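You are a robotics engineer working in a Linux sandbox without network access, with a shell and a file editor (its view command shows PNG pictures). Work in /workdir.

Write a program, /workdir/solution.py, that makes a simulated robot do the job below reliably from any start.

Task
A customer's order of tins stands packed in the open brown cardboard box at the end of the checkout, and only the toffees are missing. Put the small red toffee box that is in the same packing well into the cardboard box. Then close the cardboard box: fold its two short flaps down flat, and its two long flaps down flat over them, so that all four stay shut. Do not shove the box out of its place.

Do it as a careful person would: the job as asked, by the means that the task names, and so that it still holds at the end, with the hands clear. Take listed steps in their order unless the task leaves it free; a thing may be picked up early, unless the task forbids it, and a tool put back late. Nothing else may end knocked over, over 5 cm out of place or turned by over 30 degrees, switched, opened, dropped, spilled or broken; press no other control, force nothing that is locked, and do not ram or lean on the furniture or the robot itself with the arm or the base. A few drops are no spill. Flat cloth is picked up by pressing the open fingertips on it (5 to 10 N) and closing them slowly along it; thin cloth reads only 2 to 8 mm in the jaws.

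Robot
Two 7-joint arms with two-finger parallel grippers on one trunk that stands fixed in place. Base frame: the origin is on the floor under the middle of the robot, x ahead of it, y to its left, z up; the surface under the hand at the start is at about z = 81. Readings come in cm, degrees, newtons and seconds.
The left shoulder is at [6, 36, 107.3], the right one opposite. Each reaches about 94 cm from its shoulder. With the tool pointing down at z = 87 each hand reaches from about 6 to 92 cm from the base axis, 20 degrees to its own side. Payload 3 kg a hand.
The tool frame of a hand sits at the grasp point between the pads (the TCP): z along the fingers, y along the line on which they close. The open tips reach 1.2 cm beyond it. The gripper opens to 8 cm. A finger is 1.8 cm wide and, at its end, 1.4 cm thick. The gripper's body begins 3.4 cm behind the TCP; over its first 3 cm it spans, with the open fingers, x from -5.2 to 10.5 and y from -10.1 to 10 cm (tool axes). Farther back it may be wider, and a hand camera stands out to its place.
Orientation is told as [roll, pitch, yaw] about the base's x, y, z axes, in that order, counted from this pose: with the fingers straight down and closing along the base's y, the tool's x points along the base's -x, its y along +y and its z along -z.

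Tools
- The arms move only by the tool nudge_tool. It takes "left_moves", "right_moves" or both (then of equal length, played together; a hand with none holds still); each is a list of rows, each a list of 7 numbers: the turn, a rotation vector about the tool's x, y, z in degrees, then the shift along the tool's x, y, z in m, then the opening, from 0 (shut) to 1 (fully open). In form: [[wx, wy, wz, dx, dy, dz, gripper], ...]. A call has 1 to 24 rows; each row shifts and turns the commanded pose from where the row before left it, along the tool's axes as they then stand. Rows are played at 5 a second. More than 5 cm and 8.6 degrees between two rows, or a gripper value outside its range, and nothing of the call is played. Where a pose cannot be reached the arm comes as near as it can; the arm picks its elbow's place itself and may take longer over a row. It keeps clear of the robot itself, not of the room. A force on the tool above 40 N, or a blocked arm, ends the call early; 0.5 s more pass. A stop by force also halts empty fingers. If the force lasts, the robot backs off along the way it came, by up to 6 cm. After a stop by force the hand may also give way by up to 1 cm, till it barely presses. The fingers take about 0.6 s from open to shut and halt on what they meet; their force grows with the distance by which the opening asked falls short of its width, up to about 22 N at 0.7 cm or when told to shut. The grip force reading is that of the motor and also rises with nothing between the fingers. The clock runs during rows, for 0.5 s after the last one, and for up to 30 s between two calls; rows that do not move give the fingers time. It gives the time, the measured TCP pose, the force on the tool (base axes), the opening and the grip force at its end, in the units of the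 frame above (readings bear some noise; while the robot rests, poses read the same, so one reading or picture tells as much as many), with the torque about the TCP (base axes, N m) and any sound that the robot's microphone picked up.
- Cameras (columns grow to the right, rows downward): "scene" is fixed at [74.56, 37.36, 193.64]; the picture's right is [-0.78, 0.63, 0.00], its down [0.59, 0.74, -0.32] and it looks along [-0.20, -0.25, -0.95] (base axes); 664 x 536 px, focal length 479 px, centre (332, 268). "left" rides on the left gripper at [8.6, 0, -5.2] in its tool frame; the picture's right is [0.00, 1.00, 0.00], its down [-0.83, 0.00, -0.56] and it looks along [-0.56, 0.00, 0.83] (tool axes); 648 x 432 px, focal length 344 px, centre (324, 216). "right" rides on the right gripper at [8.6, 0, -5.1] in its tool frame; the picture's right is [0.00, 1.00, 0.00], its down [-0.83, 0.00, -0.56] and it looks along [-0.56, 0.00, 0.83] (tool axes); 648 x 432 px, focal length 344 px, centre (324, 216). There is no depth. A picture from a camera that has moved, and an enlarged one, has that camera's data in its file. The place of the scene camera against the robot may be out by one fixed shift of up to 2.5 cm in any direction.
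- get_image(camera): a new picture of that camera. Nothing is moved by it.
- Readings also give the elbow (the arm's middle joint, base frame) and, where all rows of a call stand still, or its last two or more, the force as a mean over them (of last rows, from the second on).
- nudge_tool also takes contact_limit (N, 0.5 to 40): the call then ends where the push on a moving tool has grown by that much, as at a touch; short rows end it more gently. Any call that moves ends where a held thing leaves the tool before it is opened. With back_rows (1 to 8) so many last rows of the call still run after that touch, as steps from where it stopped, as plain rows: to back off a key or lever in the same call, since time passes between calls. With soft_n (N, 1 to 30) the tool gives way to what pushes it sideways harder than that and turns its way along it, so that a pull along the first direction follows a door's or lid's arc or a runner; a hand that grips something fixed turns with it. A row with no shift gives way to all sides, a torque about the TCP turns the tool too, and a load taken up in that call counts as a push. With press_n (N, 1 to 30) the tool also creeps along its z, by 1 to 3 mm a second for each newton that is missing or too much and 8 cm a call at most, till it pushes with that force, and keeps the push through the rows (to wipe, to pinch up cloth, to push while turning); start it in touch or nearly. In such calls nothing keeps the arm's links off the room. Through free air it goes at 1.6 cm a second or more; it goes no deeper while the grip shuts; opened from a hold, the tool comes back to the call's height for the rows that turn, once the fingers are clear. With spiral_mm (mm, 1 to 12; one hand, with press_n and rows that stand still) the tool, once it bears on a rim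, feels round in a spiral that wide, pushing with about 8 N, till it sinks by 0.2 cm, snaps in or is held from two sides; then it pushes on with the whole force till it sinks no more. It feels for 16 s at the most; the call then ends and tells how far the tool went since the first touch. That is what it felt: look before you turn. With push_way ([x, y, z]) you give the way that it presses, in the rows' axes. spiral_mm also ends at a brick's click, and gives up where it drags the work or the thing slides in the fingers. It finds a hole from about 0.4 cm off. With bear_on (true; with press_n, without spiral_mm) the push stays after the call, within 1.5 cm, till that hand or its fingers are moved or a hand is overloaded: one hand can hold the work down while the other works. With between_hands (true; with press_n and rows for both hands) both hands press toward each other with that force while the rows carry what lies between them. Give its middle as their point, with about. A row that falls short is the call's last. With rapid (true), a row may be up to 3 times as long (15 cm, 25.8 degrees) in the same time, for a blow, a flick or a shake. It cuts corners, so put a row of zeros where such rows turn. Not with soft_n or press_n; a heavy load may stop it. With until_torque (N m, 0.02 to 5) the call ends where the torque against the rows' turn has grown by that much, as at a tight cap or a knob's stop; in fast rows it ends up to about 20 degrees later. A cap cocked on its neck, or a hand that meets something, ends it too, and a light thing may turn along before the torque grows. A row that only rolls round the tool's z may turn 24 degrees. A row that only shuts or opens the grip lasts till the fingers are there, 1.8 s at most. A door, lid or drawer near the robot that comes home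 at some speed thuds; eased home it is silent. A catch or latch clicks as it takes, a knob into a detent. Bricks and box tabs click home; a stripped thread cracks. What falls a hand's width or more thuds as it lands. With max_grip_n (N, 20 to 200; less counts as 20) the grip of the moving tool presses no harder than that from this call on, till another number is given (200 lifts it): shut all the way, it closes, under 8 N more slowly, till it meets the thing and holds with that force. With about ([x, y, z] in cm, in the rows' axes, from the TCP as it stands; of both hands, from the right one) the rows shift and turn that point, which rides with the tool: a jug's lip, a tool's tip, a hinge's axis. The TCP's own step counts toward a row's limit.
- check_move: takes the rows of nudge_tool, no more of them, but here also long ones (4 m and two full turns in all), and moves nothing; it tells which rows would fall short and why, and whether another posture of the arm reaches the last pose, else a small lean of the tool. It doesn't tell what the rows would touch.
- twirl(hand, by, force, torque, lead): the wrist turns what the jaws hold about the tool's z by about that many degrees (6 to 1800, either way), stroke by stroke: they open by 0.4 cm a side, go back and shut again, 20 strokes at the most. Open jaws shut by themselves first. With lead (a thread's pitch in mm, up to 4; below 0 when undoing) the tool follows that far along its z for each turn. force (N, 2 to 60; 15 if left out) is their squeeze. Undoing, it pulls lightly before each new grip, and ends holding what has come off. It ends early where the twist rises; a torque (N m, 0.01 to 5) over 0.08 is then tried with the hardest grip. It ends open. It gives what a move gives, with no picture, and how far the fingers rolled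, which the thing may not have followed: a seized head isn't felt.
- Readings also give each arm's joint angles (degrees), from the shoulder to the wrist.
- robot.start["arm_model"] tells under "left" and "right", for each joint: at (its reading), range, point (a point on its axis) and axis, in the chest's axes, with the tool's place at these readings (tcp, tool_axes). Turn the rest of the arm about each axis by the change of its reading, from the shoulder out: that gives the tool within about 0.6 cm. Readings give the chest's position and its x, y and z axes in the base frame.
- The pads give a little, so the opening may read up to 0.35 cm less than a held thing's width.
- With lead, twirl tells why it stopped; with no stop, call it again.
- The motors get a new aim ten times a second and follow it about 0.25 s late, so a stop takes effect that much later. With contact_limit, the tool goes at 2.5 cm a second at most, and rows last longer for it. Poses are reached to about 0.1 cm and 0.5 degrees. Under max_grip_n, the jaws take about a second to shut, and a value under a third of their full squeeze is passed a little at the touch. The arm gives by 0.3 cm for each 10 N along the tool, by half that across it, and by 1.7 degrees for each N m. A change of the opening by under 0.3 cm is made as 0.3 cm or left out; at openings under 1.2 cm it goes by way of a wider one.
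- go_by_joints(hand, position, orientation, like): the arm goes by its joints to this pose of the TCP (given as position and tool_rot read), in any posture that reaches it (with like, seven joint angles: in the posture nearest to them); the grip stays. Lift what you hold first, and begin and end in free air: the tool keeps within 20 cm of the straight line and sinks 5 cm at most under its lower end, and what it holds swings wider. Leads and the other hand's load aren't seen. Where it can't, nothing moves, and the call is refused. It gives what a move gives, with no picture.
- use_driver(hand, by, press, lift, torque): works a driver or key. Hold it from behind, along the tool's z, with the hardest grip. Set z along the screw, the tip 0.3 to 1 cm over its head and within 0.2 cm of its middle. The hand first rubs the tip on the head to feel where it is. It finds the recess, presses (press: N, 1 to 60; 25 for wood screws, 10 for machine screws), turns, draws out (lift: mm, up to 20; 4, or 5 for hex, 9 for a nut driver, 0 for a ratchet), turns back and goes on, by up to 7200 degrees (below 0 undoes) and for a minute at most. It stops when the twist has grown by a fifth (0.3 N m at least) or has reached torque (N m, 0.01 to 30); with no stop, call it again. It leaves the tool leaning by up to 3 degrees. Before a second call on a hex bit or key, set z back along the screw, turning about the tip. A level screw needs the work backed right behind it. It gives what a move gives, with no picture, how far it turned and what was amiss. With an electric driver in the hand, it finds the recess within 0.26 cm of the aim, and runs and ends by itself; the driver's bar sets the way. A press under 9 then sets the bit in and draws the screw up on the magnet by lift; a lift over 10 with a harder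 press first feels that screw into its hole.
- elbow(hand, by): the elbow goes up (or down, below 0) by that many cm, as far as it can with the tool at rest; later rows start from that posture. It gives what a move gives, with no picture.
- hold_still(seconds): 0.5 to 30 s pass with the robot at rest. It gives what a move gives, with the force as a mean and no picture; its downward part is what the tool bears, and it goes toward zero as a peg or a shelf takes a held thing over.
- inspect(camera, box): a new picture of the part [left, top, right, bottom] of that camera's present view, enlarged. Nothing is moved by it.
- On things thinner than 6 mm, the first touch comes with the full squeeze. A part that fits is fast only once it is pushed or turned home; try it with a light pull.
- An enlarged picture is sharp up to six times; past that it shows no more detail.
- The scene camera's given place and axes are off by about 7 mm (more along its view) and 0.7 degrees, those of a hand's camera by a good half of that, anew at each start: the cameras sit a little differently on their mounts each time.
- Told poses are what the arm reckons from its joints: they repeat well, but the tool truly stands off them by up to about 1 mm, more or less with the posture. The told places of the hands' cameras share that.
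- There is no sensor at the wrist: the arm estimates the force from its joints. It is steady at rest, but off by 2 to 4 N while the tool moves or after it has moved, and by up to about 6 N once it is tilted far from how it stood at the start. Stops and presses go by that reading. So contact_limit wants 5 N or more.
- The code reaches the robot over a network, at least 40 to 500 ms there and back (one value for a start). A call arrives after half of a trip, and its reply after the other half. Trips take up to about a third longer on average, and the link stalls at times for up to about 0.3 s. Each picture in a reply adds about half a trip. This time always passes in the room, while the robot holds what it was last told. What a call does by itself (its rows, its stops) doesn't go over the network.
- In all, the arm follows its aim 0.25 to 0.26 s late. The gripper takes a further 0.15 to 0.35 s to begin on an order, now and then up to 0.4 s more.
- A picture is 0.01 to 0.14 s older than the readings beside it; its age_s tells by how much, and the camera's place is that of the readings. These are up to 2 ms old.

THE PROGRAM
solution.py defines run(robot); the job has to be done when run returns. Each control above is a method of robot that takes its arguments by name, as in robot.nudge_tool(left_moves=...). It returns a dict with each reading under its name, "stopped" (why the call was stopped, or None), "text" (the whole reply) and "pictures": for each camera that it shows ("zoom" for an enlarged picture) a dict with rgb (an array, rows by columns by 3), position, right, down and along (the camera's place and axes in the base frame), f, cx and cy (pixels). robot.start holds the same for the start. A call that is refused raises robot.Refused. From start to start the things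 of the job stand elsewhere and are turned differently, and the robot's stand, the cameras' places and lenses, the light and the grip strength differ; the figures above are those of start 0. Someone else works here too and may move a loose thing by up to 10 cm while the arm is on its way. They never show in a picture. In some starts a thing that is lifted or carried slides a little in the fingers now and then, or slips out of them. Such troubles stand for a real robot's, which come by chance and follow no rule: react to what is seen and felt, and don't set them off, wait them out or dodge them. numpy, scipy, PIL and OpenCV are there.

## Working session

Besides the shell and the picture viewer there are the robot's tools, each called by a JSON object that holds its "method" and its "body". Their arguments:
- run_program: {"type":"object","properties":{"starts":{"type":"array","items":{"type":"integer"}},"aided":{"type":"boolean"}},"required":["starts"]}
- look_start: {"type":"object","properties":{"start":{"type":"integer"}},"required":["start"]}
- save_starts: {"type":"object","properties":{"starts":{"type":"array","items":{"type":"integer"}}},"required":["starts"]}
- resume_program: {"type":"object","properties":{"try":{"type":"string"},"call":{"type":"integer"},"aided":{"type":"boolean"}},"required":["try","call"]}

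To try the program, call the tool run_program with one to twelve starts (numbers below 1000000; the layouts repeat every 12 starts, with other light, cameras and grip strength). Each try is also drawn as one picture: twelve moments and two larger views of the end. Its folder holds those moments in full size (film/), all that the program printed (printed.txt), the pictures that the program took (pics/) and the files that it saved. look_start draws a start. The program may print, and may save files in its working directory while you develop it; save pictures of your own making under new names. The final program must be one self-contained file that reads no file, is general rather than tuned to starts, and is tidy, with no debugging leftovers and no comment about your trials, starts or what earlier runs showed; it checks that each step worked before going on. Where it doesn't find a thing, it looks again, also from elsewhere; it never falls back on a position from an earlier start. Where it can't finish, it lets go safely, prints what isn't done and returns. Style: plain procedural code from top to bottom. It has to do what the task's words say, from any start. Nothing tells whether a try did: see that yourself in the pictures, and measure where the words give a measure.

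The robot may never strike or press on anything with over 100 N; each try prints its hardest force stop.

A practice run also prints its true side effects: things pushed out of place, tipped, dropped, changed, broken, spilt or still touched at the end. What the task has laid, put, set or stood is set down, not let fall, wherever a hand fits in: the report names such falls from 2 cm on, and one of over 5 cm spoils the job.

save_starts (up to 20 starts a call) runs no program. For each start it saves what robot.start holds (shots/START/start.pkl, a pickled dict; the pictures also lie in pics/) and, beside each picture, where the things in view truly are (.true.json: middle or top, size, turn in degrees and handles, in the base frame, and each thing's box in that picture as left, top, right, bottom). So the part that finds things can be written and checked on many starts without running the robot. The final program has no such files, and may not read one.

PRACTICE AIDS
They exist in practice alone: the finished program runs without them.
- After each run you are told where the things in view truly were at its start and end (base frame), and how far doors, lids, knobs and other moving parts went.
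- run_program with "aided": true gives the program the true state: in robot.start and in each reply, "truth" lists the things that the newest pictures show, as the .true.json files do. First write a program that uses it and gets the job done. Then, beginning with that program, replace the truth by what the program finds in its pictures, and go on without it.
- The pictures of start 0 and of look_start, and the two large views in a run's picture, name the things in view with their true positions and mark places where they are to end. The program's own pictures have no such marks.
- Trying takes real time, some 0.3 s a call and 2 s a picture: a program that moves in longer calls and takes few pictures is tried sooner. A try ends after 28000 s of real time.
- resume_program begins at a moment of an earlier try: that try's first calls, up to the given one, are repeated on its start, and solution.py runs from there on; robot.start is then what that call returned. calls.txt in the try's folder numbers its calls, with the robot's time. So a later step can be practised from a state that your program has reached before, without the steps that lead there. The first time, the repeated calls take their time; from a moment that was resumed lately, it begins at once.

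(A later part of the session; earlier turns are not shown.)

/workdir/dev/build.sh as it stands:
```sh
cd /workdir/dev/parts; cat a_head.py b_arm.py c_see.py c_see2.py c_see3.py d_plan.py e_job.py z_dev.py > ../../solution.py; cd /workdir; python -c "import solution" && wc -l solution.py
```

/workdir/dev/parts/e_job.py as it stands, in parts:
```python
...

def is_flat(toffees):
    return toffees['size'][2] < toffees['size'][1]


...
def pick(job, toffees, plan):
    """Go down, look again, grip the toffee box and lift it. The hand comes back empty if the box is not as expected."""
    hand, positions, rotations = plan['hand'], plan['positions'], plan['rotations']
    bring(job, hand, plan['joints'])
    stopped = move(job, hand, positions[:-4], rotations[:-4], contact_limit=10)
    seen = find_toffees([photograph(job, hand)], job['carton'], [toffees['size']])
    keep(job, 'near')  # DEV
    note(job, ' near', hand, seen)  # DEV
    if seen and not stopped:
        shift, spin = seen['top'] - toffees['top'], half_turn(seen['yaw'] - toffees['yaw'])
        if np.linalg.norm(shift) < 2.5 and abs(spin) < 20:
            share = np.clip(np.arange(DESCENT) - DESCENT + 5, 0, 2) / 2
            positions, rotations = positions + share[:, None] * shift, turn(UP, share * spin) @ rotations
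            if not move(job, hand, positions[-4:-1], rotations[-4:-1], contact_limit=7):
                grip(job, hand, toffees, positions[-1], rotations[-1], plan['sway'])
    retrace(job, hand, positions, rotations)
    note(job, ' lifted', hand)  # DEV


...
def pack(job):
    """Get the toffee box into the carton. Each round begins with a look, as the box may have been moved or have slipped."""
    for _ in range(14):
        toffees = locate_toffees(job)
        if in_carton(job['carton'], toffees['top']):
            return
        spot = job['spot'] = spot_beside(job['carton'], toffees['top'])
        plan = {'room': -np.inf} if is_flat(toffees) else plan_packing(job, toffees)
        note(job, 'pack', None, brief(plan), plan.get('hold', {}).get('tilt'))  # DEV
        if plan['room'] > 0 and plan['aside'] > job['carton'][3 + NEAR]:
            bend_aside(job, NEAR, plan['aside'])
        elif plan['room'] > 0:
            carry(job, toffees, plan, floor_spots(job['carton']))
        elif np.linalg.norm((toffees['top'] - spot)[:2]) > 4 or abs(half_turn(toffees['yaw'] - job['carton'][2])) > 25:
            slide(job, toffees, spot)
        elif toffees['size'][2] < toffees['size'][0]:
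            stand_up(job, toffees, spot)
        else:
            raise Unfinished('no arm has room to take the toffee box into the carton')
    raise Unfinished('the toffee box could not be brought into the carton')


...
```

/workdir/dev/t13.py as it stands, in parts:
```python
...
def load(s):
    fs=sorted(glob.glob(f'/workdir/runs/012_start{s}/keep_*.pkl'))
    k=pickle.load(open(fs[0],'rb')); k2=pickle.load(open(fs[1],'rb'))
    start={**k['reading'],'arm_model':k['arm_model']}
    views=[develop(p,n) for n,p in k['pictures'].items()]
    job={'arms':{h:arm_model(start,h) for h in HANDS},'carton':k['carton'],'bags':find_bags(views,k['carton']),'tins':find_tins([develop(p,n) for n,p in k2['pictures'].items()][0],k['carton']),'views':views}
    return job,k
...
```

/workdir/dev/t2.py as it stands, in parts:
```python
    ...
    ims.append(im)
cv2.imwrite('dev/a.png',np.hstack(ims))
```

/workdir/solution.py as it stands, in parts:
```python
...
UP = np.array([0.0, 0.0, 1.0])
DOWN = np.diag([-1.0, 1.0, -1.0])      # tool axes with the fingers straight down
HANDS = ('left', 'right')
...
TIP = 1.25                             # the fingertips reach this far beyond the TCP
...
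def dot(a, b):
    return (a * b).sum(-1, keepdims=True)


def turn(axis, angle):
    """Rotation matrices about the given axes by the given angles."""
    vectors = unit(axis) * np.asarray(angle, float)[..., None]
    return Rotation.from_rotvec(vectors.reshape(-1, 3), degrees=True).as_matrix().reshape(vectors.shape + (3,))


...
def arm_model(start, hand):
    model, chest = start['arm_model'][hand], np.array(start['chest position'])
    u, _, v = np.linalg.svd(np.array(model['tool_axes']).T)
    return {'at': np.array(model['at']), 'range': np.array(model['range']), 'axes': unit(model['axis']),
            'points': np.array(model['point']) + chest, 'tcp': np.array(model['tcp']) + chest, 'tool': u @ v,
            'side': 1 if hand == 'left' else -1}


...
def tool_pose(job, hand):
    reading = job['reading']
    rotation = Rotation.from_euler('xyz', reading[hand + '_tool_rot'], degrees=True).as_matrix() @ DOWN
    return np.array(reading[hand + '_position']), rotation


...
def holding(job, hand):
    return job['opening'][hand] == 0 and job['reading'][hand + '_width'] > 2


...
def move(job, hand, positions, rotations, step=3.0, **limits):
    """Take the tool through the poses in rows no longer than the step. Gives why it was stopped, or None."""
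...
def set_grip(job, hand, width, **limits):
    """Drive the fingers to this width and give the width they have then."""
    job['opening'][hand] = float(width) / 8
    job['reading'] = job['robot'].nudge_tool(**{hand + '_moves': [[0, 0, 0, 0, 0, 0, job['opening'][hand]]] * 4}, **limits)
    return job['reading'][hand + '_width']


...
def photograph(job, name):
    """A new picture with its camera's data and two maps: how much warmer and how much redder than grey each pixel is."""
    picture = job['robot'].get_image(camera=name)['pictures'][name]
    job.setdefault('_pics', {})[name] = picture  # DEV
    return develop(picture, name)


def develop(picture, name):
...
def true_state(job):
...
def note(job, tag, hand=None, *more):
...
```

{"method": "resume_program", "body": {"try": "015_start45", "call": 27, "aided": true}}

```text
start 45: the program ran to its end; ended at 452 s after 136 calls; force stops 0; side effects: none; picture: runs/018_start45/film.png
truly, at the start (base frame, cm): toffee box middle [65.7, -21.2, 87.0], turned 109.0 degrees; cardboard box middle [72.7, 1.0, 92.3], turned -4.0 degrees; sixth cardboard box right flap middle [92.0, -0.3, 110.6], turned to 5.0 degrees (shut -90.0, open 60.0); sixth cardboard box left flap middle [53.2, 2.3, 110.5], turned to 7.0 degrees (shut -90.0, open 60.0); sixth cardboard box front flap middle [71.7, -13.4, 111.0], turned to 6.0 degrees (shut -90.0, open 60.0); sixth cardboard box back flap middle [73.7, 15.1, 111.0], turned to 4.0 degrees (shut -90.0, open 60.0)
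truly, at the end (base frame, cm): toffee box middle [63.5, -29.1, 82.6], turned 89.0 degrees; cardboard box middle [72.7, 1.0, 92.3], turned -4.0 degrees; sixth cardboard box right flap middle [92.0, -0.3, 110.6], turned to 5.0 degrees (shut -90.0, open 60.0); sixth cardboard box left flap middle [48.6, 2.6, 107.8], turned to 53.2 degrees (shut -90.0, open 60.0); sixth cardboard box front flap middle [71.7, -13.4, 111.0], turned to 6.0 degrees (shut -90.0, open 60.0); sixth cardboard box back flap middle [73.7, 15.1, 111.0], turned to 4.0 degrees (shut -90.0, open 60.0)
truly, parts that move: sixth cardboard box right flap turns from -90 (shut) to 60 (open) degrees: 5 at the start, 5 to 5 on the way, 5 at the end; sixth cardboard box left flap turns from -90 (shut) to 60 (open) degrees: 7 at the start, 7 to 53.2 on the way, 53.2 at the end; sixth cardboard box front flap turns from -90 (shut) to 60 (open) degrees: 6 at the start, 6 to 6 on the way, 6 at the end; sixth cardboard box back flap turns from -90 (shut) to 60 (open) degrees: 4 at the start, 4 to 4 on the way, 4 at the end; lane eight printer lid turns from 0 (shut) to 105 (open) degrees: -0 at the start, -0 to -0 on the way, -0 at the end
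Not done: packing the toffee box and closing the carton; the toffee box could not be brought into the carton.
```

```bash
cd /workdir; d=$(ls -d runs/* | tail -1); echo $d; sed -E "s/np.float64\(([-0-9]+\.[0-9]{1,2})[0-9]*\)/\1/g; s/array//g; s/STOP:stopped in row/STOP/" $d/log.txt | cut -c1-190 | head -50
```

```text
runs/018_start45
[57] survey | C[72.7  1.  -4.  53.2  5.   6.   4. ] T[57.5, -28.0, 82.6] y109.0 t90 [72.7  0.7 -4.5 51.7  5.4  5.3  4. ] 0.93
[57] peer [72.7  0.7] hand=left score=1.1 room=15.8
[64] things [([ 52., -73., 109.])] [[12.6, 8.9, 87.1, 3.9, 3.9, 5.5], [-13.3, -7.4, 87.1, 3.7, 3.7, 5.5], [-13.5, 8.7, 87.1, 3.9, 3.8, 5.5], [12.7, -7.0, 87.1, 3.7, 3.7, 5.5]]
[64] toffees {'top': ([ 57.1, -28.1,  84.2]), 'yaw': 18.57, 'size': ([12. ,  8. ,  3.2]), 'match': 0.72}
[64] pack room=-inf None
[64] slide [ 63.3 -29.4  81. ] hand=right score=2.8 room=4.1 tilt=0.0 yaw=30.0
[92]   stop r [ 57.1 -28.2  85.5] F[-0.6 -2.2  3.4] w3.97 STOP 14 (right hand): the force on the tool change
[92]  touch r [ 57.1 -28.2  85.5] F[-0.6 -2.2  3.4] w3.97 STOP 14 (right hand): the force on the tool change
[95]  slid r [ 63.5 -29.4  85.5] F[ 0.8 -2.5  7.2] w3.97 T[63.5, -29.1, 82.6] y89.0 t90
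[106] survey [72.8  0.7 -4.5 52.1  5.3  6.6  3.8] 0.92
[106] toffees {'top': ([ 63. , -29.1,  84.2]), 'yaw': -1.43, 'size': ([12. ,  8. ,  3.2]), 'match': 0.67}
[106] pack room=-inf None
[106] stand up [ 63.5 -29.4  81. ] hand=right score=3.2 room=6.5 cant=0.0
[124]  near r [ 62.9 -31.   97.3] F[-0.7 -0.2  0.6] w7.96 {'top': ([ 59.9, -29. ,  84.2]), 'yaw': -1.85, 'size': ([12. ,  8. ,  3.2]), 'match': 0.91}
[128]  lifted r [ 62.8 -32.7 133. ] F[-2.6 -0.3  1.3] w7.96
[132] survey [72.7  0.7 -4.4 51.4  5.5  6.3  3.8] 0.93
[132] toffees {'top': ([ 63. , -29.2,  84.2]), 'yaw': -2.19, 'size': ([12. ,  8. ,  3.2]), 'match': 0.66}
[132] pack room=-inf None
[132] stand up [ 63.3 -29.3  81. ] hand=right score=3.2 room=6.5 cant=0.0
[150]  near r [ 62.9 -31.3  97.3] F[ 1.  -1.1 -0.7] w7.96 {'top': ([ 59.9, -29. ,  84.2]), 'yaw': 177.43, 'size': ([12. ,  8. ,  3.2]), 'match': 0.91}
[155]  lifted r [ 62.8 -32.8 132.9] F[ 0.3 -2.3  0.1] w7.96
[158] survey [72.8  0.7 -4.4 51.9  5.3  7.   3.8] 0.93
[158] toffees {'top': ([ 63.1, -29.2,  84.2]), 'yaw': -1.47, 'size': ([12. ,  8. ,  3.2]), 'match': 0.66}
[158] pack room=-inf None
[158] stand up [ 63.4 -29.4  81. ] hand=right score=3.2 room=6.5 cant=0.0
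[177]  near r [ 62.9 -31.2  97.2] F[-1.4 -1.7  0.6] w7.96 {'top': ([ 59.8, -29.1,  84.2]), 'yaw': -0.71, 'size': ([12. ,  8. ,  3.2]), 'match': 0.92}
[182]  lifted r [ 62.8 -32.9 133. ] F[ 1.9 -4.   0.3] w7.96
[185] survey [72.7  0.7 -4.5 51.7  5.4  6.5  3.9] 0.92
[185] toffees {'top': ([ 63. , -29.2,  84.2]), 'yaw': -1.86, 'size': ([12. ,  8. ,  3.2]), 'match': 0.67}
[185] pack room=-inf None
[185] stand up [ 63.3 -29.4  81. ] hand=right score=3.2 room=6.5 cant=0.0
[203]  near r [ 62.9 -31.3  97.2] F[ 0.  -2.3  1. ] w7.96 {'top': ([ 59.9, -29. ,  84.2]), 'yaw': -1.52, 'size': ([12. ,  8. ,  3.2]), 'match': 0.92}
[208]  lifted r [ 62.8 -33.  133.1] F[ 0.2 -2.9  2. ] w7.96
[211] survey [72.7  0.7 -4.6 51.5  5.5  6.1  4. ] 0.92
[211] toffees {'top': ([ 63. , -29.2,  84.2]), 'yaw': -1.79, 'size': ([12. ,  8. ,  3.2]), 'match': 0.66}
[211] pack room=-inf None
[211] stand up [ 63.3 -29.3  81. ] hand=right score=3.2 room=6.5 cant=0.0
[230]  near r [ 62.9 -31.1  97.2] F[ 0.1 -1.2  1.4] w7.96 {'top': ([ 60.2, -29.2,  84.2]), 'yaw': 0.94, 'size': ([12. ,  8. ,  3.2]), 'match': 0.90}
[234]  lifted r [ 62.7 -32.8 133.1] F[-0.6 -1.1 -1.5] w7.96
[238] survey [72.7  0.7 -4.5 51.6  5.3  6.   3.9] 0.93
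[238] toffees {'top': ([ 62.9, -29.2,  84.2]), 'yaw': -1.87, 'size': ([12. ,  8. ,  3.2]), 'match': 0.67}
[238] pack room=-inf None
[238] stand up [ 63.3 -29.3  81. ] hand=right score=3.2 room=6.5 cant=0.0
[256]  near r [ 62.8 -31.1  97.3] F[-0.8 -1.1  0.6] w7.96 {'top': ([ 60. , -29.2,  84.2]), 'yaw': 0.53, 'size': ([12. ,  8. ,  3.2]), 'match': 0.89}
[260]  lifted r [ 62.6 -32.9 133. ] F[ 0.5 -0.4  1.2] w7.96
[264] survey [72.8  0.7 -4.4 51.7  5.3  6.   3.8] 0.92
[264] toffees {'top': ([ 63.1, -29.2,  84.2]), 'yaw': -1.86, 'size': ([12. ,  8. ,  3.2]), 'match': 0.66}
[264] pack room=-inf None
[264] stand up [ 63.4 -29.4  81. ] hand=right score=3.2 room=6.5 cant=0.0
[282]  near r [ 62.9 -31.3  97.3] F[-0.6 -0.5 -0.2] w7.96 {'top': ([ 60. , -29. ,  84.2]), 'yaw': 178.02, 'size': ([12. ,  8. ,  3.2]), 'match': 0.91}
```

```bash
cd /workdir; python - <<'EOF'
import pickle,glob,numpy as np
from PIL import Image
from solution import *
f=sorted(glob.glob('runs/018_start45/keep_*near.pkl'))[0]
k=pickle.load(open(f,'rb')); p=k['pictures']['right']; v=develop(p,'right')
g=lambda a:np.repeat(np.uint8(np.clip(a,0,1)*255)[...,None],3,2)
Image.fromarray(np.hstack([p['rgb'],g(v['red']),g(v['warm'])])).resize((1458,324)).save('dev/a.png')
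EOF
```

```text
(no output)
```

View /workdir/dev/a.png

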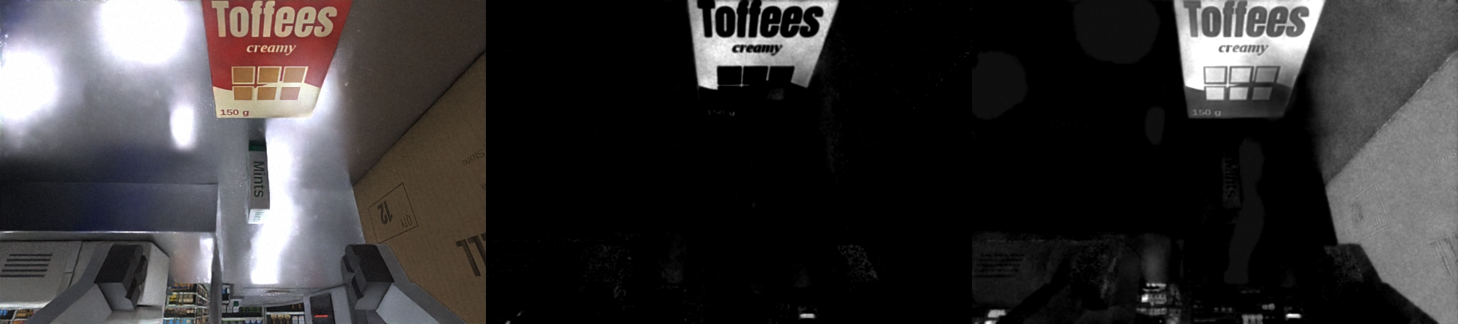

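```bash
cd /workdir; python - <<'EOF'
p='dev/parts/e_job.py'; s=open(p).read()
s=s.replace("""        if np.linalg.norm(shift) < 2.5 and abs(spin) < 20:""","""        if is_fallen(toffees):   # one of its ends is out of this picture
            shift = dot(shift, rotations[-1][:, 1]) * rotations[-1][:, 1]
        if np.linalg.norm(shift) < 2.5 and abs(spin) < 20:""")
s=s.replace("""def is_flat(toffees):""","""def is_fallen(toffees):
    return toffees['size'][2] < toffees['size'][0]


def is_flat(toffees):""")
s=s.replace("elif toffees['size'][2] < toffees['size'][0]:","elif is_fallen(toffees):")
open(p,'w').write(s)
EOF
cat > dev/parts/x_drop.py <<'EOF'
_pick = pick
def pick(job, toffees, plan):
    _pick(job, toffees, plan)
    hand = plan['hand']
    if holding(job, hand) and not job.get('_dropped') and not is_fallen(toffees) and job['robot'].start['t'] < 1:
        job['_dropped'] = True
        rng = np.random.default_rng(int(toffees['top'][0] * 1e6))
        n = rng.integers(1, 9)
        R = turn(np.r_[rng.normal(size=2), 0], rng.uniform(5, 25)) @ plan['rotations'][n]
        move(job, hand, plan['positions'][:n + 1], list(plan['rotations'][:n]) + [R], contact_limit=8)
        set_grip(job, hand, 8); job['reading'] = job['robot'].hold_still(seconds=2)
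        note(job, 'DROPPED', hand)
def fold(job, k): pass
EOF
cat > dev/log.sh <<'EOF'
sed -E "s/np.float64\(([-0-9]+\.[0-9]{1,2})[0-9]*\)/\1/g; s/array//g; s/STOP:stopped in row [0-9]+ \((left|right) hand\): the force on the tool/STOP/; s/'(top|yaw|size|match)': //g; s/ +/ /g" $1/log.txt | grep -v -E "^\[[0-9]+\] (things|peer)|^\[[0-9]+\] survey \[| stop [lr] .*STOP change$" | cut -c1-170
EOF
bash dev/build.sh; cat dev/parts/x_drop.py >> solution.py; grep -n -B1 -A1 "10[0-9]\.[0-9] s" runs/018_start45/calls.txt
```

```text
1095 solution.py
39-39 95.0 s nudge_tool
40:40 100.4 s nudge_tool
41:41 101.6 s nudge_tool
42:42 103.4 s nudge_tool
43:43 105.6 s go_by_joints
44:44 105.7 s get_image
45:45 105.9 s get_image
46:46 106.0 s get_image
47:47 108.4 s go_by_joints
48-48 123.6 s nudge_tool
```

{"method": "resume_program", "body": {"try": "018_start45", "call": 46, "aided": true}}

```text
start 45: the program ran to its end; ended at 713 s after 199 calls; force stops 0; side effects: none; picture: runs/019_start45/film.png
truly, at the start (base frame, cm): toffee box middle [65.7, -21.2, 87.0], turned 109.0 degrees; cardboard box middle [72.7, 1.0, 92.3], turned -4.0 degrees; sixth cardboard box right flap middle [92.0, -0.3, 110.6], turned to 5.0 degrees (shut -90.0, open 60.0); sixth cardboard box left flap middle [53.2, 2.3, 110.5], turned to 7.0 degrees (shut -90.0, open 60.0); sixth cardboard box front flap middle [71.7, -13.4, 111.0], turned to 6.0 degrees (shut -90.0, open 60.0); sixth cardboard box back flap middle [73.7, 15.1, 111.0], turned to 4.0 degrees (shut -90.0, open 60.0)
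truly, at the end (base frame, cm): toffee box middle [65.8, -32.2, 82.6], turned 97.0 degrees; cardboard box middle [72.7, 1.0, 92.3], turned -4.0 degrees; sixth cardboard box right flap middle [92.0, -0.3, 110.6], turned to 5.0 degrees (shut -90.0, open 60.0); sixth cardboard box left flap middle [48.6, 2.6, 107.8], turned to 53.2 degrees (shut -90.0, open 60.0); sixth cardboard box front flap middle [71.7, -13.4, 111.0], turned to 6.0 degrees (shut -90.0, open 60.0); sixth cardboard box back flap middle [73.7, 15.1, 111.0], turned to 4.0 degrees (shut -90.0, open 60.0)
truly, parts that move: sixth cardboard box right flap turns from -90 (shut) to 60 (open) degrees: 5 at the start, 5 to 5 on the way, 5 at the end; sixth cardboard box left flap turns from -90 (shut) to 60 (open) degrees: 7 at the start, 7 to 53.2 on the way, 53.2 at the end; sixth cardboard box front flap turns from -90 (shut) to 60 (open) degrees: 6 at the start, 6 to 6 on the way, 6 at the end; sixth cardboard box back flap turns from -90 (shut) to 60 (open) degrees: 4 at the start, 4 to 4 on the way, 4 at the end; lane eight printer lid turns from 0 (shut) to 105 (open) degrees: -0 at the start, -0 to -0 on the way, -0 at the end
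Not done: packing the toffee box and closing the carton; the toffee box could not be brought into the carton.
```

```bash
cd /workdir; d=$(ls -d runs/* | tail -1); echo $d; bash dev/log.sh $d | head -40
```

```text
runs/019_start45
[106] survey | C[72.7 1. -4. 53.2 5. 6. 4. ] T[63.5, -29.1, 82.6] y89.0 t90 [72.8 0.7 -4.5 51.9 5.3 6.1 4. ] 0.94
[114] toffees {([ 63.1, -29.2, 84.2]), -1.74, ([12. , 8. , 3.2]), 0.66}
[114] pack room=-inf None
[114] stand up [ 63.4 -29.4 81. ] hand=right score=3.2 room=6.5 cant=0.0
[131] near r [ 62.9 -31.2 97.2] F[-1. -0.4 0.7] w7.96 {([ 60.1, -29.2, 84.2]), 180.71, ([12. , 8. , 3.2]), 0.91}
[145] grip r [ 63. -30.5 85.6] F[-1.5 -2.3 4.2] w7.98 STOP change
[147] up r [ 62.9 -30.5 88.5] F[-1.2 0.4 -1.3] w7.96
[152] lifted r [ 62.9 -32.9 133. ] F[-0.2 -2.5 0. ] w7.96
[155] toffees {([ 63.1, -30.7, 84.2]), -0.47, ([12. , 8. , 3.2]), 0.70}
[155] pack room=-inf None
[155] stand up [ 63.3 -29.3 81. ] hand=right score=3.3 room=8.1 cant=0.0
[173] near r [ 62.9 -32.5 97.3] F[-1.3 -3.4 -0.7] w7.96 {([ 60.5, -30.7, 84.2]), 2.44, ([12. , 8. , 3.2]), 0.93}
[186] grip r [ 63. -32.1 85.6] F[-2.3 -1.6 6.8] w7.98 STOP change
[188] up r [ 63. -32. 88.5] F[-1.2 -0.5 1. ] w7.96
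[194] lifted r [ 62.9 -34.4 133. ] F[-0.9 -2.2 -0.8] w7.96
[198] toffees {([ 63.1, -32.2, 84.2]), 3.51, ([12. , 8. , 3.2]), 0.69}
[198] pack room=-inf None
[198] stand up [ 63.3 -29.3 81. ] hand=right score=3.3 room=9.8 cant=0.0
[216] near r [ 62.8 -34.2 97.2] F[ 0.8 -1.6 1.3] w7.96 {([ 60.7, -32.4, 84.2]), 6.45, ([12. , 8. , 3.2]), 0.93}
[230] grip r [ 63. -33.6 85.6] F[-1.4 -1.6 5.4] w7.96 STOP change
[232] up r [ 63. -33.7 88.4] F[ 0.7 -1.9 -1.6] w7.96
[237] lifted r [ 63.2 -35.9 133. ] F[ 0.4 -2.6 1.9] w7.96
[240] toffees {([ 63.4, -33.8, 84.2]), 6.78, ([12. , 8. , 3.2]), 0.70}
[240] pack room=-inf None
[240] slide [ 63.5 -29.4 81. ] hand=right score=2.8 room=3.9 tilt=0.0 yaw=30.0
[270] touch r [ 63.3 -33.9 85.5] F[ 0.6 -1.5 1.4] w3.97 STOP change
[272] slid r [ 63.6 -29.3 85.5] F[ 1. -0.3 6.7] w3.97 T[65.0, -29.3, 82.6] y88.0 t90
[283] toffees {([ 64.4, -29.3, 84.2]), -2.66, ([12. , 8. , 3.2]), 0.66}
[283] pack room=-inf None
[283] stand up [ 63.4 -29.4 81. ] hand=right score=3.2 room=6.5 cant=0.0
[301] near r [ 64.2 -31.3 97.3] F[ 1.5 -1.1 -0.4] w7.98 {([ 61.5, -29.3, 84.2]), 1.26, ([12. , 8. , 3.2]), 0.89}
[314] grip r [ 64.1 -30.7 85.6] F[-1.1 -2. 5.4] w7.98 STOP change
[316] up r [ 63.9 -30.7 88.3] F[-0.9 -2.1 1.4] w7.98
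[322] lifted r [ 64.3 -32.9 133.1] F[ 0.3 -0.2 1.3] w7.98
[325] toffees {([ 64.7, -30.8, 84.2]), 1.75, ([12. , 8. , 3.2]), 0.69}
[325] pack room=-inf None
[325] stand up [ 63.4 -29.4 81. ] hand=right score=3.3 room=8.2 cant=0.0
[343] near r [ 64.4 -32.9 97.2] F[ 0.4 -2.2 -1.2] w7.98 {([ 62. , -30.8, 84.2]), 181.83, ([12. , 8. , 3.2]), 0.94}
[356] grip r [ 64.6 -32. 85.6] F[ 2. -1.3 3.9] w7.98 STOP change
[358] up r [ 64.5 -32. 88.5] F[-0.7 -1.2 -1. ] w7.98
```

```bash
cd /workdir; grep -n "1[23][0-9]\.[0-9] s" runs/019_start45/calls.txt; cat > dev/parts/x_flat.py <<'EOF'
def run(robot):
    job = {'robot': robot, 'reading': robot.start, 'arms': {hand: arm_model(robot.start, hand) for hand in HANDS},
           'opening': {hand: 1.0 for hand in HANDS}, 'carton': np.array([72.7,1,-4,53,5,6,4.]), 'tins': [], 'bags': [], 'held': None}
    hand='right'
    def show(tag):
        r=job['reading']; T=true_state(job)[1]; p,R=tool_pose(job,hand)
        print(tag,'z',r[hand+'_position'][2],'dy %.2f'%((np.array(T['centre'])-p)[:2]@R[:2,1]),'w',r[hand+'_width'],r[hand+'_wrist_force'][2],'STOP' if r['stopped'] else '',T['centre'][2],T['yaw'],end=' | ')
    job['reading']=robot.hold_still(seconds=0.5); move(job,hand,[tool_pose(job,hand)[0]-8*UP],[tool_pose(job,hand)[1]])
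    side=1
    for mode,extra,tilt in TRIALS:
        side=-side; cant=12
        T=true_state(job)[1]; top=np.r_[T['centre'][:2],84.2]; yaw=T['yaw']-90
        if T['tilt']<80: break
        print('\n--',mode,extra,tilt,end=': ')
        A=turn(UP,yaw)
        def pose(gap,depth,cant):
            R=A@turn([1,0,0],-side*cant)@turn([0,1,0],-tilt)@DOWN
            tip=top+A@[0,side*(4+gap),-depth]
            return tip-R@[0.85*np.sign(tilt),side*4,TIP],R
        def to(*poses,**kw): return move(job,hand,[p for p,_ in poses],[r for _,r in poses],**kw)
        to(pose(1,-2,cant),pose(1,0.9,cant),step=1)
        if mode==1:
            to(pose(-0.6,0.9,cant),pose(-0.6,-0.2,0),pose(-0.6-extra,-0.2,0),step=0.3); show('level')
            stopped=to(pose(-0.6-extra,2.6,0),step=0.15,contact_limit=30); show('wedge')
        else:
            to(pose(-0.3,0.9,cant),pose(-0.6,0.4,4),step=0.3); show('level')
            stopped=to(pose(-0.6-extra,0.4,2.8),pose(-0.6-extra,0.5,0),pose(-0.6-extra,2.6,0),step=0.1,contact_limit=30); show('wedge')
        if not stopped:
            set_grip(job,hand,0,max_grip_n=20); show('grip'); set_grip(job,hand,8)
        to(pose(-0.6-extra,-2,0),step=0.5); show('up')
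TRIALS=[(1,0,25),(1,0.05,25),(1,0.1,25),(1,0.15,25),(2,0.1,25),(2,0.1,25),(2,0.2,25),(2,0.2,25)]
EOF
bash dev/build.sh; cat dev/parts/x_flat.py >> solution.py
```

```text
54:54 131.2 s nudge_tool
55:55 131.3 s get_image
56:56 136.4 s nudge_tool
57:57 138.7 s nudge_tool
1095 solution.py
```

{"method": "resume_program", "body": {"try": "019_start45", "call": 55, "aided": true}}

```text
start 45: the program ran to its end; ended at 212 s after 34 calls; force stops 0; side effects: none; picture: runs/020_start45/film.png
truly, at the start (base frame, cm): toffee box middle [65.7, -21.2, 87.0], turned 109.0 degrees; cardboard box middle [72.7, 1.0, 92.3], turned -4.0 degrees; sixth cardboard box right flap middle [92.0, -0.3, 110.6], turned to 5.0 degrees (shut -90.0, open 60.0); sixth cardboard box left flap middle [53.2, 2.3, 110.5], turned to 7.0 degrees (shut -90.0, open 60.0); sixth cardboard box front flap middle [71.7, -13.4, 111.0], turned to 6.0 degrees (shut -90.0, open 60.0); sixth cardboard box back flap middle [73.7, 15.1, 111.0], turned to 4.0 degrees (shut -90.0, open 60.0)
truly, at the end (base frame, cm): toffee box middle [64.3, -28.4, 82.6], turned 89.0 degrees; cardboard box middle [72.7, 1.0, 92.3], turned -4.0 degrees; sixth cardboard box right flap middle [92.0, -0.3, 110.6], turned to 5.0 degrees (shut -90.0, open 60.0); sixth cardboard box left flap middle [48.6, 2.6, 107.8], turned to 53.2 degrees (shut -90.0, open 60.0); sixth cardboard box front flap middle [71.7, -13.4, 111.0], turned to 6.0 degrees (shut -90.0, open 60.0); sixth cardboard box back flap middle [73.7, 15.1, 111.0], turned to 4.0 degrees (shut -90.0, open 60.0); mint box middle [80.7, -29.6, 85.0], turned -4.0 degrees; soup tin middle [59.2, -6.1, 87.1], turned -4.0 degrees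; bean tin middle [85.1, -7.9, 87.1], turned -4.0 degrees; folded carrier middle [51.6, -56.1, 108.9], turned -4.0 degrees; folded carrier middle [51.5, -58.0, 108.9], turned -4.0 degrees; folded carrier middle [51.3, -59.9, 108.9], turned -4.0 degrees; bean tin middle [60.3, 9.9, 87.1], turned -4.0 degrees; folded carrier middle [51.2, -61.8, 108.9], turned -4.0 degrees; folded carrier middle [51.1, -63.7, 108.9], turned -4.0 degrees; soup tin middle [86.2, 8.1, 87.1], turned -4.0 degrees
truly, parts that move: sixth cardboard box right flap turns from -90 (shut) to 60 (open) degrees: 5 at the start, 5 to 5 on the way, 5 at the end; sixth cardboard box left flap turns from -90 (shut) to 60 (open) degrees: 7 at the start, 7 to 53.2 on the way, 53.2 at the end; sixth cardboard box front flap turns from -90 (shut) to 60 (open) degrees: 6 at the start, 6 to 6 on the way, 6 at the end; sixth cardboard box back flap turns from -90 (shut) to 60 (open) degrees: 4 at the start, 4 to 4 on the way, 4 at the end; lane eight printer lid turns from 0 (shut) to 105 (open) degrees: -0 at the start, -0 to -0 on the way, -0 at the end

-- 1 0 25: level z 85.87 dy 0.07 w 7.96 -1.0  82.6 89.0 | wedge z 85.6 dy 0.11 w 7.98 4.0 STOP 82.6 89.0 | up z 87.61 dy 0.23 w 7.96 -0.2  82.6 89.0 | 
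-- 1 0.05 25: level z 85.91 dy -0.02 w 7.96 -0.2  82.6 89.0 | wedge z 85.66 dy -0.08 w 7.98 6.0 STOP 82.6 89.0 | up z 87.47 dy -0.26 w 7.96 0.2  82.6 89.0 | 
-- 1 0.1 25: level z 85.93 dy 0.04 w 7.96 0.0  82.6 88.0 | wedge z 85.37 dy 0.06 w 8.0 -0.6 STOP 82.6 89.0 | up z 87.8 dy -0.01 w 7.96 1.1  82.6 89.0 | 
-- 1 0.15 25: level z 85.9 dy 0.06 w 7.96 2.0  82.6 89.0 | wedge z 85.65 dy 0.09 w 7.98 4.0 STOP 82.6 89.0 | up z 87.54 dy 0.19 w 7.96 -0.3  82.6 89.0 | 
-- 2 0.1 25: level z 85.6 dy 0.31 w 7.96 1.5  82.6 89.0 | wedge z 85.56 dy 0.34 w 7.98 3.6 STOP 82.6 89.0 | up z 87.58 dy 0.70 w 7.96 0.9  82.6 89.0 | 
-- 2 0.1 25: level z 85.62 dy -0.17 w 7.96 -0.6  82.6 89.0 | wedge z 85.64 dy -0.09 w 7.96 6.2 STOP 82.6 89.0 | up z 87.49 dy -0.22 w 7.96 -0.6  82.6 89.0 | 
-- 2 0.2 25: level z 85.57 dy 0.15 w 7.98 0.2  82.6 89.0 | wedge z 85.63 dy 0.19 w 7.98 5.0 STOP 82.6 89.0 | up z 87.55 dy 0.39 w 7.96 -0.1  82.6 89.0 | 
-- 2 0.2 25: level z 85.58 dy -0.10 w 7.96 0.6  82.6 89.0 | wedge z 85.63 dy -0.06 w 7.98 5.1 STOP 82.6 89.0 | up z 87.55 dy -0.09 w 7.96 0.7  82.6 89.0 |
```

```bash
cd /workdir; python - <<'EOF'
p='dev/parts/x_flat.py'; s=open(p).read()
a=s.index("        if mode==1:"); b=s.index("        if not stopped:")
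s=s[:a]+'''        to(pose(-0.6,0.9,cant),pose(-0.6,-0.2,0),pose(-0.6-extra,-0.2,0),step=0.3); show('level')
        p,R=tool_pose(job,hand)
        job['reading']=robot.nudge_tool(right_moves=[[0,0,0,0,0,0,1]]*10,press_n=mode,push_way=(R.T@-UP).tolist()); show('press')
        stopped=tool_pose(job,hand)[0][2]>84
        if not stopped: to(pose(-0.6-extra,2.6,0))
'''+s[b:]
s=s.replace("    side=1\n","""    side=1
    for w in (5,8,7.5,8,0,8,7,8): print(w,set_grip(job,hand,w),end=', ')
    for w in (0,8,7,8): print(w,set_grip(job,hand,w,max_grip_n=200),end=', ')
    for w in (0,8): print(w,set_grip(job,hand,w,max_grip_n=20),end=', ')
""")
s=s[:s.index('TRIALS=[')]+"TRIALS=[(25,0,25),(25,0.05,25),(30,0.05,30),(30,0.05,30),(30,0.05,-30),(30,0.05,-30)]\n"
open(p,'w').write(s)
EOF
bash dev/build.sh; cat dev/parts/x_flat.py >> solution.py
```

```text
1095 solution.py
```

{"method": "resume_program", "body": {"try": "019_start45", "call": 55, "aided": true}}

```text
start 45: the program ran to its end; ended at 230 s after 46 calls; force stops 1, the hardest at 40 N; side effects: none; picture: runs/021_start45/film.png
truly, at the start (base frame, cm): toffee box middle [65.7, -21.2, 87.0], turned 109.0 degrees; cardboard box middle [72.7, 1.0, 92.3], turned -4.0 degrees; sixth cardboard box right flap middle [92.0, -0.3, 110.6], turned to 5.0 degrees (shut -90.0, open 60.0); sixth cardboard box left flap middle [53.2, 2.3, 110.5], turned to 7.0 degrees (shut -90.0, open 60.0); sixth cardboard box front flap middle [71.7, -13.4, 111.0], turned to 6.0 degrees (shut -90.0, open 60.0); sixth cardboard box back flap middle [73.7, 15.1, 111.0], turned to 4.0 degrees (shut -90.0, open 60.0)
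truly, at the end (base frame, cm): toffee box middle [63.5, -29.0, 82.6], turned 88.0 degrees; cardboard box middle [72.7, 1.0, 92.3], turned -4.0 degrees; sixth cardboard box right flap middle [92.0, -0.3, 110.6], turned to 5.0 degrees (shut -90.0, open 60.0); sixth cardboard box left flap middle [48.6, 2.6, 107.8], turned to 53.2 degrees (shut -90.0, open 60.0); sixth cardboard box front flap middle [71.8, -12.0, 111.0], turned to -5.3 degrees (shut -90.0, open 60.0); sixth cardboard box back flap middle [73.7, 15.1, 111.0], turned to 4.0 degrees (shut -90.0, open 60.0); mint box middle [80.7, -29.6, 85.0], turned -4.0 degrees; soup tin middle [59.2, -6.1, 87.1], turned -4.0 degrees; bean tin middle [85.1, -7.9, 87.1], turned -4.0 degrees; folded carrier middle [51.6, -56.1, 108.9], turned -4.0 degrees; folded carrier middle [51.5, -58.0, 108.9], turned -4.0 degrees; folded carrier middle [51.3, -59.9, 108.9], turned -4.0 degrees; folded carrier middle [51.2, -61.8, 108.9], turned -4.0 degrees; bean tin middle [60.3, 9.9, 87.1], turned -4.0 degrees; folded carrier middle [51.1, -63.7, 108.9], turned -4.0 degrees; soup tin middle [86.2, 8.1, 87.1], turned -4.0 degrees
truly, parts that move: sixth cardboard box right flap turns from -90 (shut) to 60 (open) degrees: 5 at the start, 5 to 5 on the way, 5 at the end; sixth cardboard box left flap turns from -90 (shut) to 60 (open) degrees: 7 at the start, 7 to 53.2 on the way, 53.2 at the end; sixth cardboard box front flap turns from -90 (shut) to 60 (open) degrees: 6 at the start, -5.3 to 6 on the way, -5.3 at the end; sixth cardboard box back flap turns from -90 (shut) to 60 (open) degrees: 4 at the start, 4 to 4 on the way, 4 at the end; lane eight printer lid turns from 0 (shut) to 105 (open) degrees: -0 at the start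, -0 to -0 on the way, -0 at the end
5 4.98, 8 7.98, 7.5 7.48, 8 7.98, 0 0.0, 8 7.98, 7 6.99, 8 8.0, 0 0.0, 8 7.96, 7 6.95, 8 7.96, 0 0.0, 8 7.96, 
-- 25 0 25: level z 85.92 dy 0.13 w 7.96 0.8  82.6 88.0 | press z 85.52 dy 0.07 w 7.96 24.3  82.6 88.0 | up z 86.31 dy 0.19 w 7.96 0.5  82.6 88.0 | 
-- 25 0.05 25: level z 85.87 dy 0.00 w 7.96 1.7  82.6 88.0 | press z 85.56 dy -0.05 w 7.96 24.3  82.6 88.0 | up z 85.58 dy -0.15 w 7.96 4.6 STOP 82.6 88.0 | 
-- 30 0.05 30: level z 85.91 dy 0.13 w 7.96 -0.3  82.6 88.0 | press z 85.51 dy 0.12 w 7.96 29.1  82.8 88.0 | up z 86.12 dy 0.27 w 7.96 1.9  82.6 88.0 | 
-- 30 0.05 30: level z 85.86 dy -0.10 w 7.96 0.6  82.6 88.0 | press z 85.52 dy -0.14 w 7.98 29.4  82.6 88.0 | up z 86.19 dy 0.04 w 7.96 0.8  82.6 88.0 | 
-- 30 0.05 -30: level z 85.9 dy 0.14 w 7.96 0.1  82.6 88.0 | press z 82.58 dy 0.02 w 8.0 29.2  82.6 88.0 | grip z 82.58 dy 0.00 w 7.88 14.3  82.6 88.0 | up z 87.0 dy 0.08 w 8.0 -0.6  82.6 88.0 | 
-- 30 0.05 -30: level z 85.97 dy 0.07 w 8.0 -0.7  82.6 88.0 | press z 82.6 dy 0.02 w 8.0 17.1  82.6 88.0 | grip z 82.58 dy 0.07 w 7.9 7.4  82.6 88.0 | up z 87.44 dy 0.03 w 8.0 -1.3  82.6 88.0 |
```

```bash
cd /workdir; cat > dev/parts/x_flat.py <<'EOF'
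def run(robot):
    job = {'robot': robot, 'reading': robot.start, 'arms': {hand: arm_model(robot.start, hand) for hand in HANDS},
           'opening': {hand: 1.0 for hand in HANDS}, 'carton': np.array([72.7,1,-4,53,5,6,4.]), 'tins': [], 'bags': [], 'held': None}
    hand='right'; S={}
    def show(tag):
        r=job['reading']; T=true_state(job)[1]; p,R=tool_pose(job,hand); a=S['a']
        corner=p+R@S['c']
        print(tag,'z %.2f'%(corner[2]-84.2),'A %.2f'%((corner-S['top'])@a-4),'box %.2f'%((np.array(T['centre'])-S['top'])@a),'w',r[hand+'_width'],'F',r[hand+'_wrist_force'][2],'STOP' if r['stopped'] else '',end='| ')
    move(job,hand,[tool_pose(job,hand)[0]-8*UP],[tool_pose(job,hand)[1]])
    side=-1
    for cant,tilt in TRIALS:
        side=-side
        set_grip(job,hand,0); set_grip(job,hand,8)
        T=true_state(job)[1]; top=np.r_[T['centre'][:2],84.2]; yaw=T['yaw']-90
        if T['tilt']<80: break
        print('\n--',cant,tilt,end=': ')
        A=turn(UP,yaw); S.update(a=side*A[:,1],top=top,c=np.array([0.85*np.sign(tilt),side*4,TIP]))
        def pose(gap,depth,cant):
            R=A@turn([1,0,0],-side*cant)@turn([0,1,0],-tilt)@DOWN
            tip=top+A@[0,side*(4+gap),-depth]
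            return tip-R@S['c'],R
        def to(*poses,**kw): return move(job,hand,[p for p,_ in poses],[r for _,r in poses],**kw)
        d=8*np.sin(np.radians(cant))
        to(pose(1,-2,cant),pose(1,d/2,cant),step=1)
        to(pose(-0.3,d/2,cant),step=0.2); show('push')
        to(pose(-1.3,d+0.2,cant),step=0.1); show('diag')
        R=tool_pose(job,hand)[1]
        to(pose(-1.3,d/2+0.2,0),step=0.02,press_n=28,push_way=(R.T@-UP).tolist()); show('press')
        p,R=tool_pose(job,hand)
        move(job,hand,[np.r_[p[:2],89.]],[R],step=0.7); show('up')
TRIALS=[(5,25),(5,25),(3.5,25),(3.5,25),(5,35),(5,35),(5,10),(5,10)]
EOF
bash dev/build.sh; cat dev/parts/x_flat.py >> solution.py
```

```text
1095 solution.py
```

{"method": "resume_program", "body": {"try": "019_start45", "call": 55, "aided": true}}

```text
start 45: the program ran to its end; ended at 282 s after 57 calls; force stops 0; side effects: none; picture: runs/022_start45/film.png
truly, at the start (base frame, cm): toffee box middle [65.7, -21.2, 87.0], turned 109.0 degrees; cardboard box middle [72.7, 1.0, 92.3], turned -4.0 degrees; sixth cardboard box right flap middle [92.0, -0.3, 110.6], turned to 5.0 degrees (shut -90.0, open 60.0); sixth cardboard box left flap middle [53.2, 2.3, 110.5], turned to 7.0 degrees (shut -90.0, open 60.0); sixth cardboard box front flap middle [71.7, -13.4, 111.0], turned to 6.0 degrees (shut -90.0, open 60.0); sixth cardboard box back flap middle [73.7, 15.1, 111.0], turned to 4.0 degrees (shut -90.0, open 60.0)
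truly, at the end (base frame, cm): toffee box middle [64.5, -28.6, 82.6], turned 87.0 degrees; cardboard box middle [72.7, 1.0, 92.3], turned -4.0 degrees; sixth cardboard box right flap middle [92.0, -0.3, 110.6], turned to 5.0 degrees (shut -90.0, open 60.0); sixth cardboard box left flap middle [48.6, 2.6, 107.8], turned to 53.2 degrees (shut -90.0, open 60.0); sixth cardboard box front flap middle [71.7, -13.4, 111.0], turned to 6.0 degrees (shut -90.0, open 60.0); sixth cardboard box back flap middle [73.7, 15.1, 111.0], turned to 4.0 degrees (shut -90.0, open 60.0); mint box middle [80.7, -29.6, 85.0], turned -4.0 degrees; soup tin middle [59.2, -6.1, 87.1], turned -4.0 degrees; bean tin middle [85.1, -7.9, 87.1], turned -4.0 degrees; folded carrier middle [51.6, -56.1, 108.9], turned -4.0 degrees; folded carrier middle [51.5, -58.0, 108.9], turned -4.0 degrees; folded carrier middle [51.3, -59.9, 108.9], turned -4.0 degrees; bean tin middle [60.3, 9.9, 87.1], turned -4.0 degrees; folded carrier middle [51.2, -61.8, 108.9], turned -4.0 degrees; folded carrier middle [51.1, -63.7, 108.9], turned -4.0 degrees; soup tin middle [86.2, 8.1, 87.1], turned -4.0 degrees
truly, parts that move: sixth cardboard box right flap turns from -90 (shut) to 60 (open) degrees: 5 at the start, 5 to 5 on the way, 5 at the end; sixth cardboard box left flap turns from -90 (shut) to 60 (open) degrees: 7 at the start, 7 to 53.2 on the way, 53.2 at the end; sixth cardboard box front flap turns from -90 (shut) to 60 (open) degrees: 6 at the start, 6 to 6 on the way, 6 at the end; sixth cardboard box back flap turns from -90 (shut) to 60 (open) degrees: 4 at the start, 4 to 4 on the way, 4 at the end; lane eight printer lid turns from 0 (shut) to 105 (open) degrees: -0 at the start, -0 to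 -0 on the way, -0 at the end

-- 5 25: push z -0.35 A -0.34 box -0.30 w 7.98 F -0.2 | diag z -0.73 A -1.40 box -1.40 w 7.98 F 4.2 | press z -0.26 A -1.31 box -1.40 w 7.98 F 28.8 | up z 1.81 A -1.39 box -1.40 w 7.98 F 0.2 | 
-- 5 25: push z -0.34 A -0.31 box -0.40 w 7.98 F 2.3 | diag z -0.71 A -1.36 box -1.40 w 7.98 F 6.8 | press z -0.30 A -1.62 box -1.60 w 7.98 F 30.1 | up z 1.72 A -1.45 box -1.50 w 7.98 F -1.1 | 
-- 3.5 25: push z -0.32 A -0.31 box -0.30 w 7.98 F 1.9 | diag z -0.50 A -1.33 box -1.30 w 7.98 F 7.0 | press z -3.15 A -1.32 box -1.30 w 7.98 F 28.1 | up z 1.93 A -1.31 box -1.20 w 7.98 F 0.4 | 
-- 3.5 25: push z -0.29 A -0.34 box -0.40 w 7.98 F -0.8 | diag z -0.52 A -1.30 box -1.40 w 7.98 F 3.2 | press z -0.33 A -1.62 box -1.60 w 8.0 F 30.1 | up z 1.77 A -1.52 box -1.51 w 7.98 F 1.2 | 
-- 5 35: push z -0.34 A -0.21 box -0.20 w 7.96 F 0.7 | diag z -0.73 A -1.29 box -1.30 w 7.96 F 4.0 | press z -0.28 A -1.28 box -1.30 w 7.94 F 29.2 | up z 1.91 A -1.50 box -1.50 w 7.96 F 1.5 | 
-- 5 35: push z -0.35 A -0.35 box -0.40 w 7.98 F -0.4 | diag z -0.70 A -1.13 box -1.20 w 7.98 F 6.9 | press z -0.32 A -1.61 box -1.60 w 8.0 F 30.1 | up z 1.89 A -1.57 box -1.60 w 7.98 F -1.4 | 
-- 5 10: push z -0.34 A -0.26 box -0.20 w 7.98 F 0.5 | diag z -0.70 A -1.20 box -1.20 w 7.98 F 4.8 | press z -0.32 A -1.37 box -1.29 w 7.98 F 29.4 | up z 1.91 A -1.50 box -1.40 w 7.98 F -0.9 | 
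-- 5 10: push z -0.35 A -0.31 box -0.40 w 7.96 F 0.9 | diag z -0.71 A -1.25 box -1.31 w 7.96 F 5.7 | press z -0.37 A -1.58 box -1.51 w 7.98 F 27.7 | up z 1.94 A -1.38 box -1.41 w 7.96 F -1.6 |
```

```bash
cd /workdir; python - <<'EOF'
p='dev/parts/x_flat.py'; s=open(p).read()
s=s[:s.index('TRIALS=[')]+"TRIALS=[(2.5,25),(2.5,25),(2,25),(2,25),(1.5,25),(1.5,25),(2.5,35),(2.5,35),(2.5,-20),(2.5,-20)]\n"
s=s.replace("pose(-1.3,d+0.2,cant)","pose(-1.3,d+0.1,cant)").replace("step=0.02,press_n=28","step=0.01,press_n=28").replace("pose(-1.3,d/2+0.2,0)","pose(-1.3,d/2+0.1,0)")
s=s.replace("        to(pose(-1.3,d/2+0.1,0),step=0.01,press_n=28,push_way=(R.T@-UP).tolist()); show('press')","        job['reading']=robot.nudge_tool(right_moves=[[0,0,0,0,0,0,1]]*8,press_n=28,push_way=(R.T@-UP).tolist()); show('press')")
s=s.replace("; show('up')","").replace("'A %.2f'","'zB %.2f'%((p+R@(S['c']*[1,-1,1]))[2]-84.2),'A %.2f'").replace("'STOP' if","T['yaw'],'STOP' if")
open(p,'w').write(s)
EOF
bash dev/build.sh; cat dev/parts/x_flat.py >> solution.py
```

```text
1095 solution.py
```

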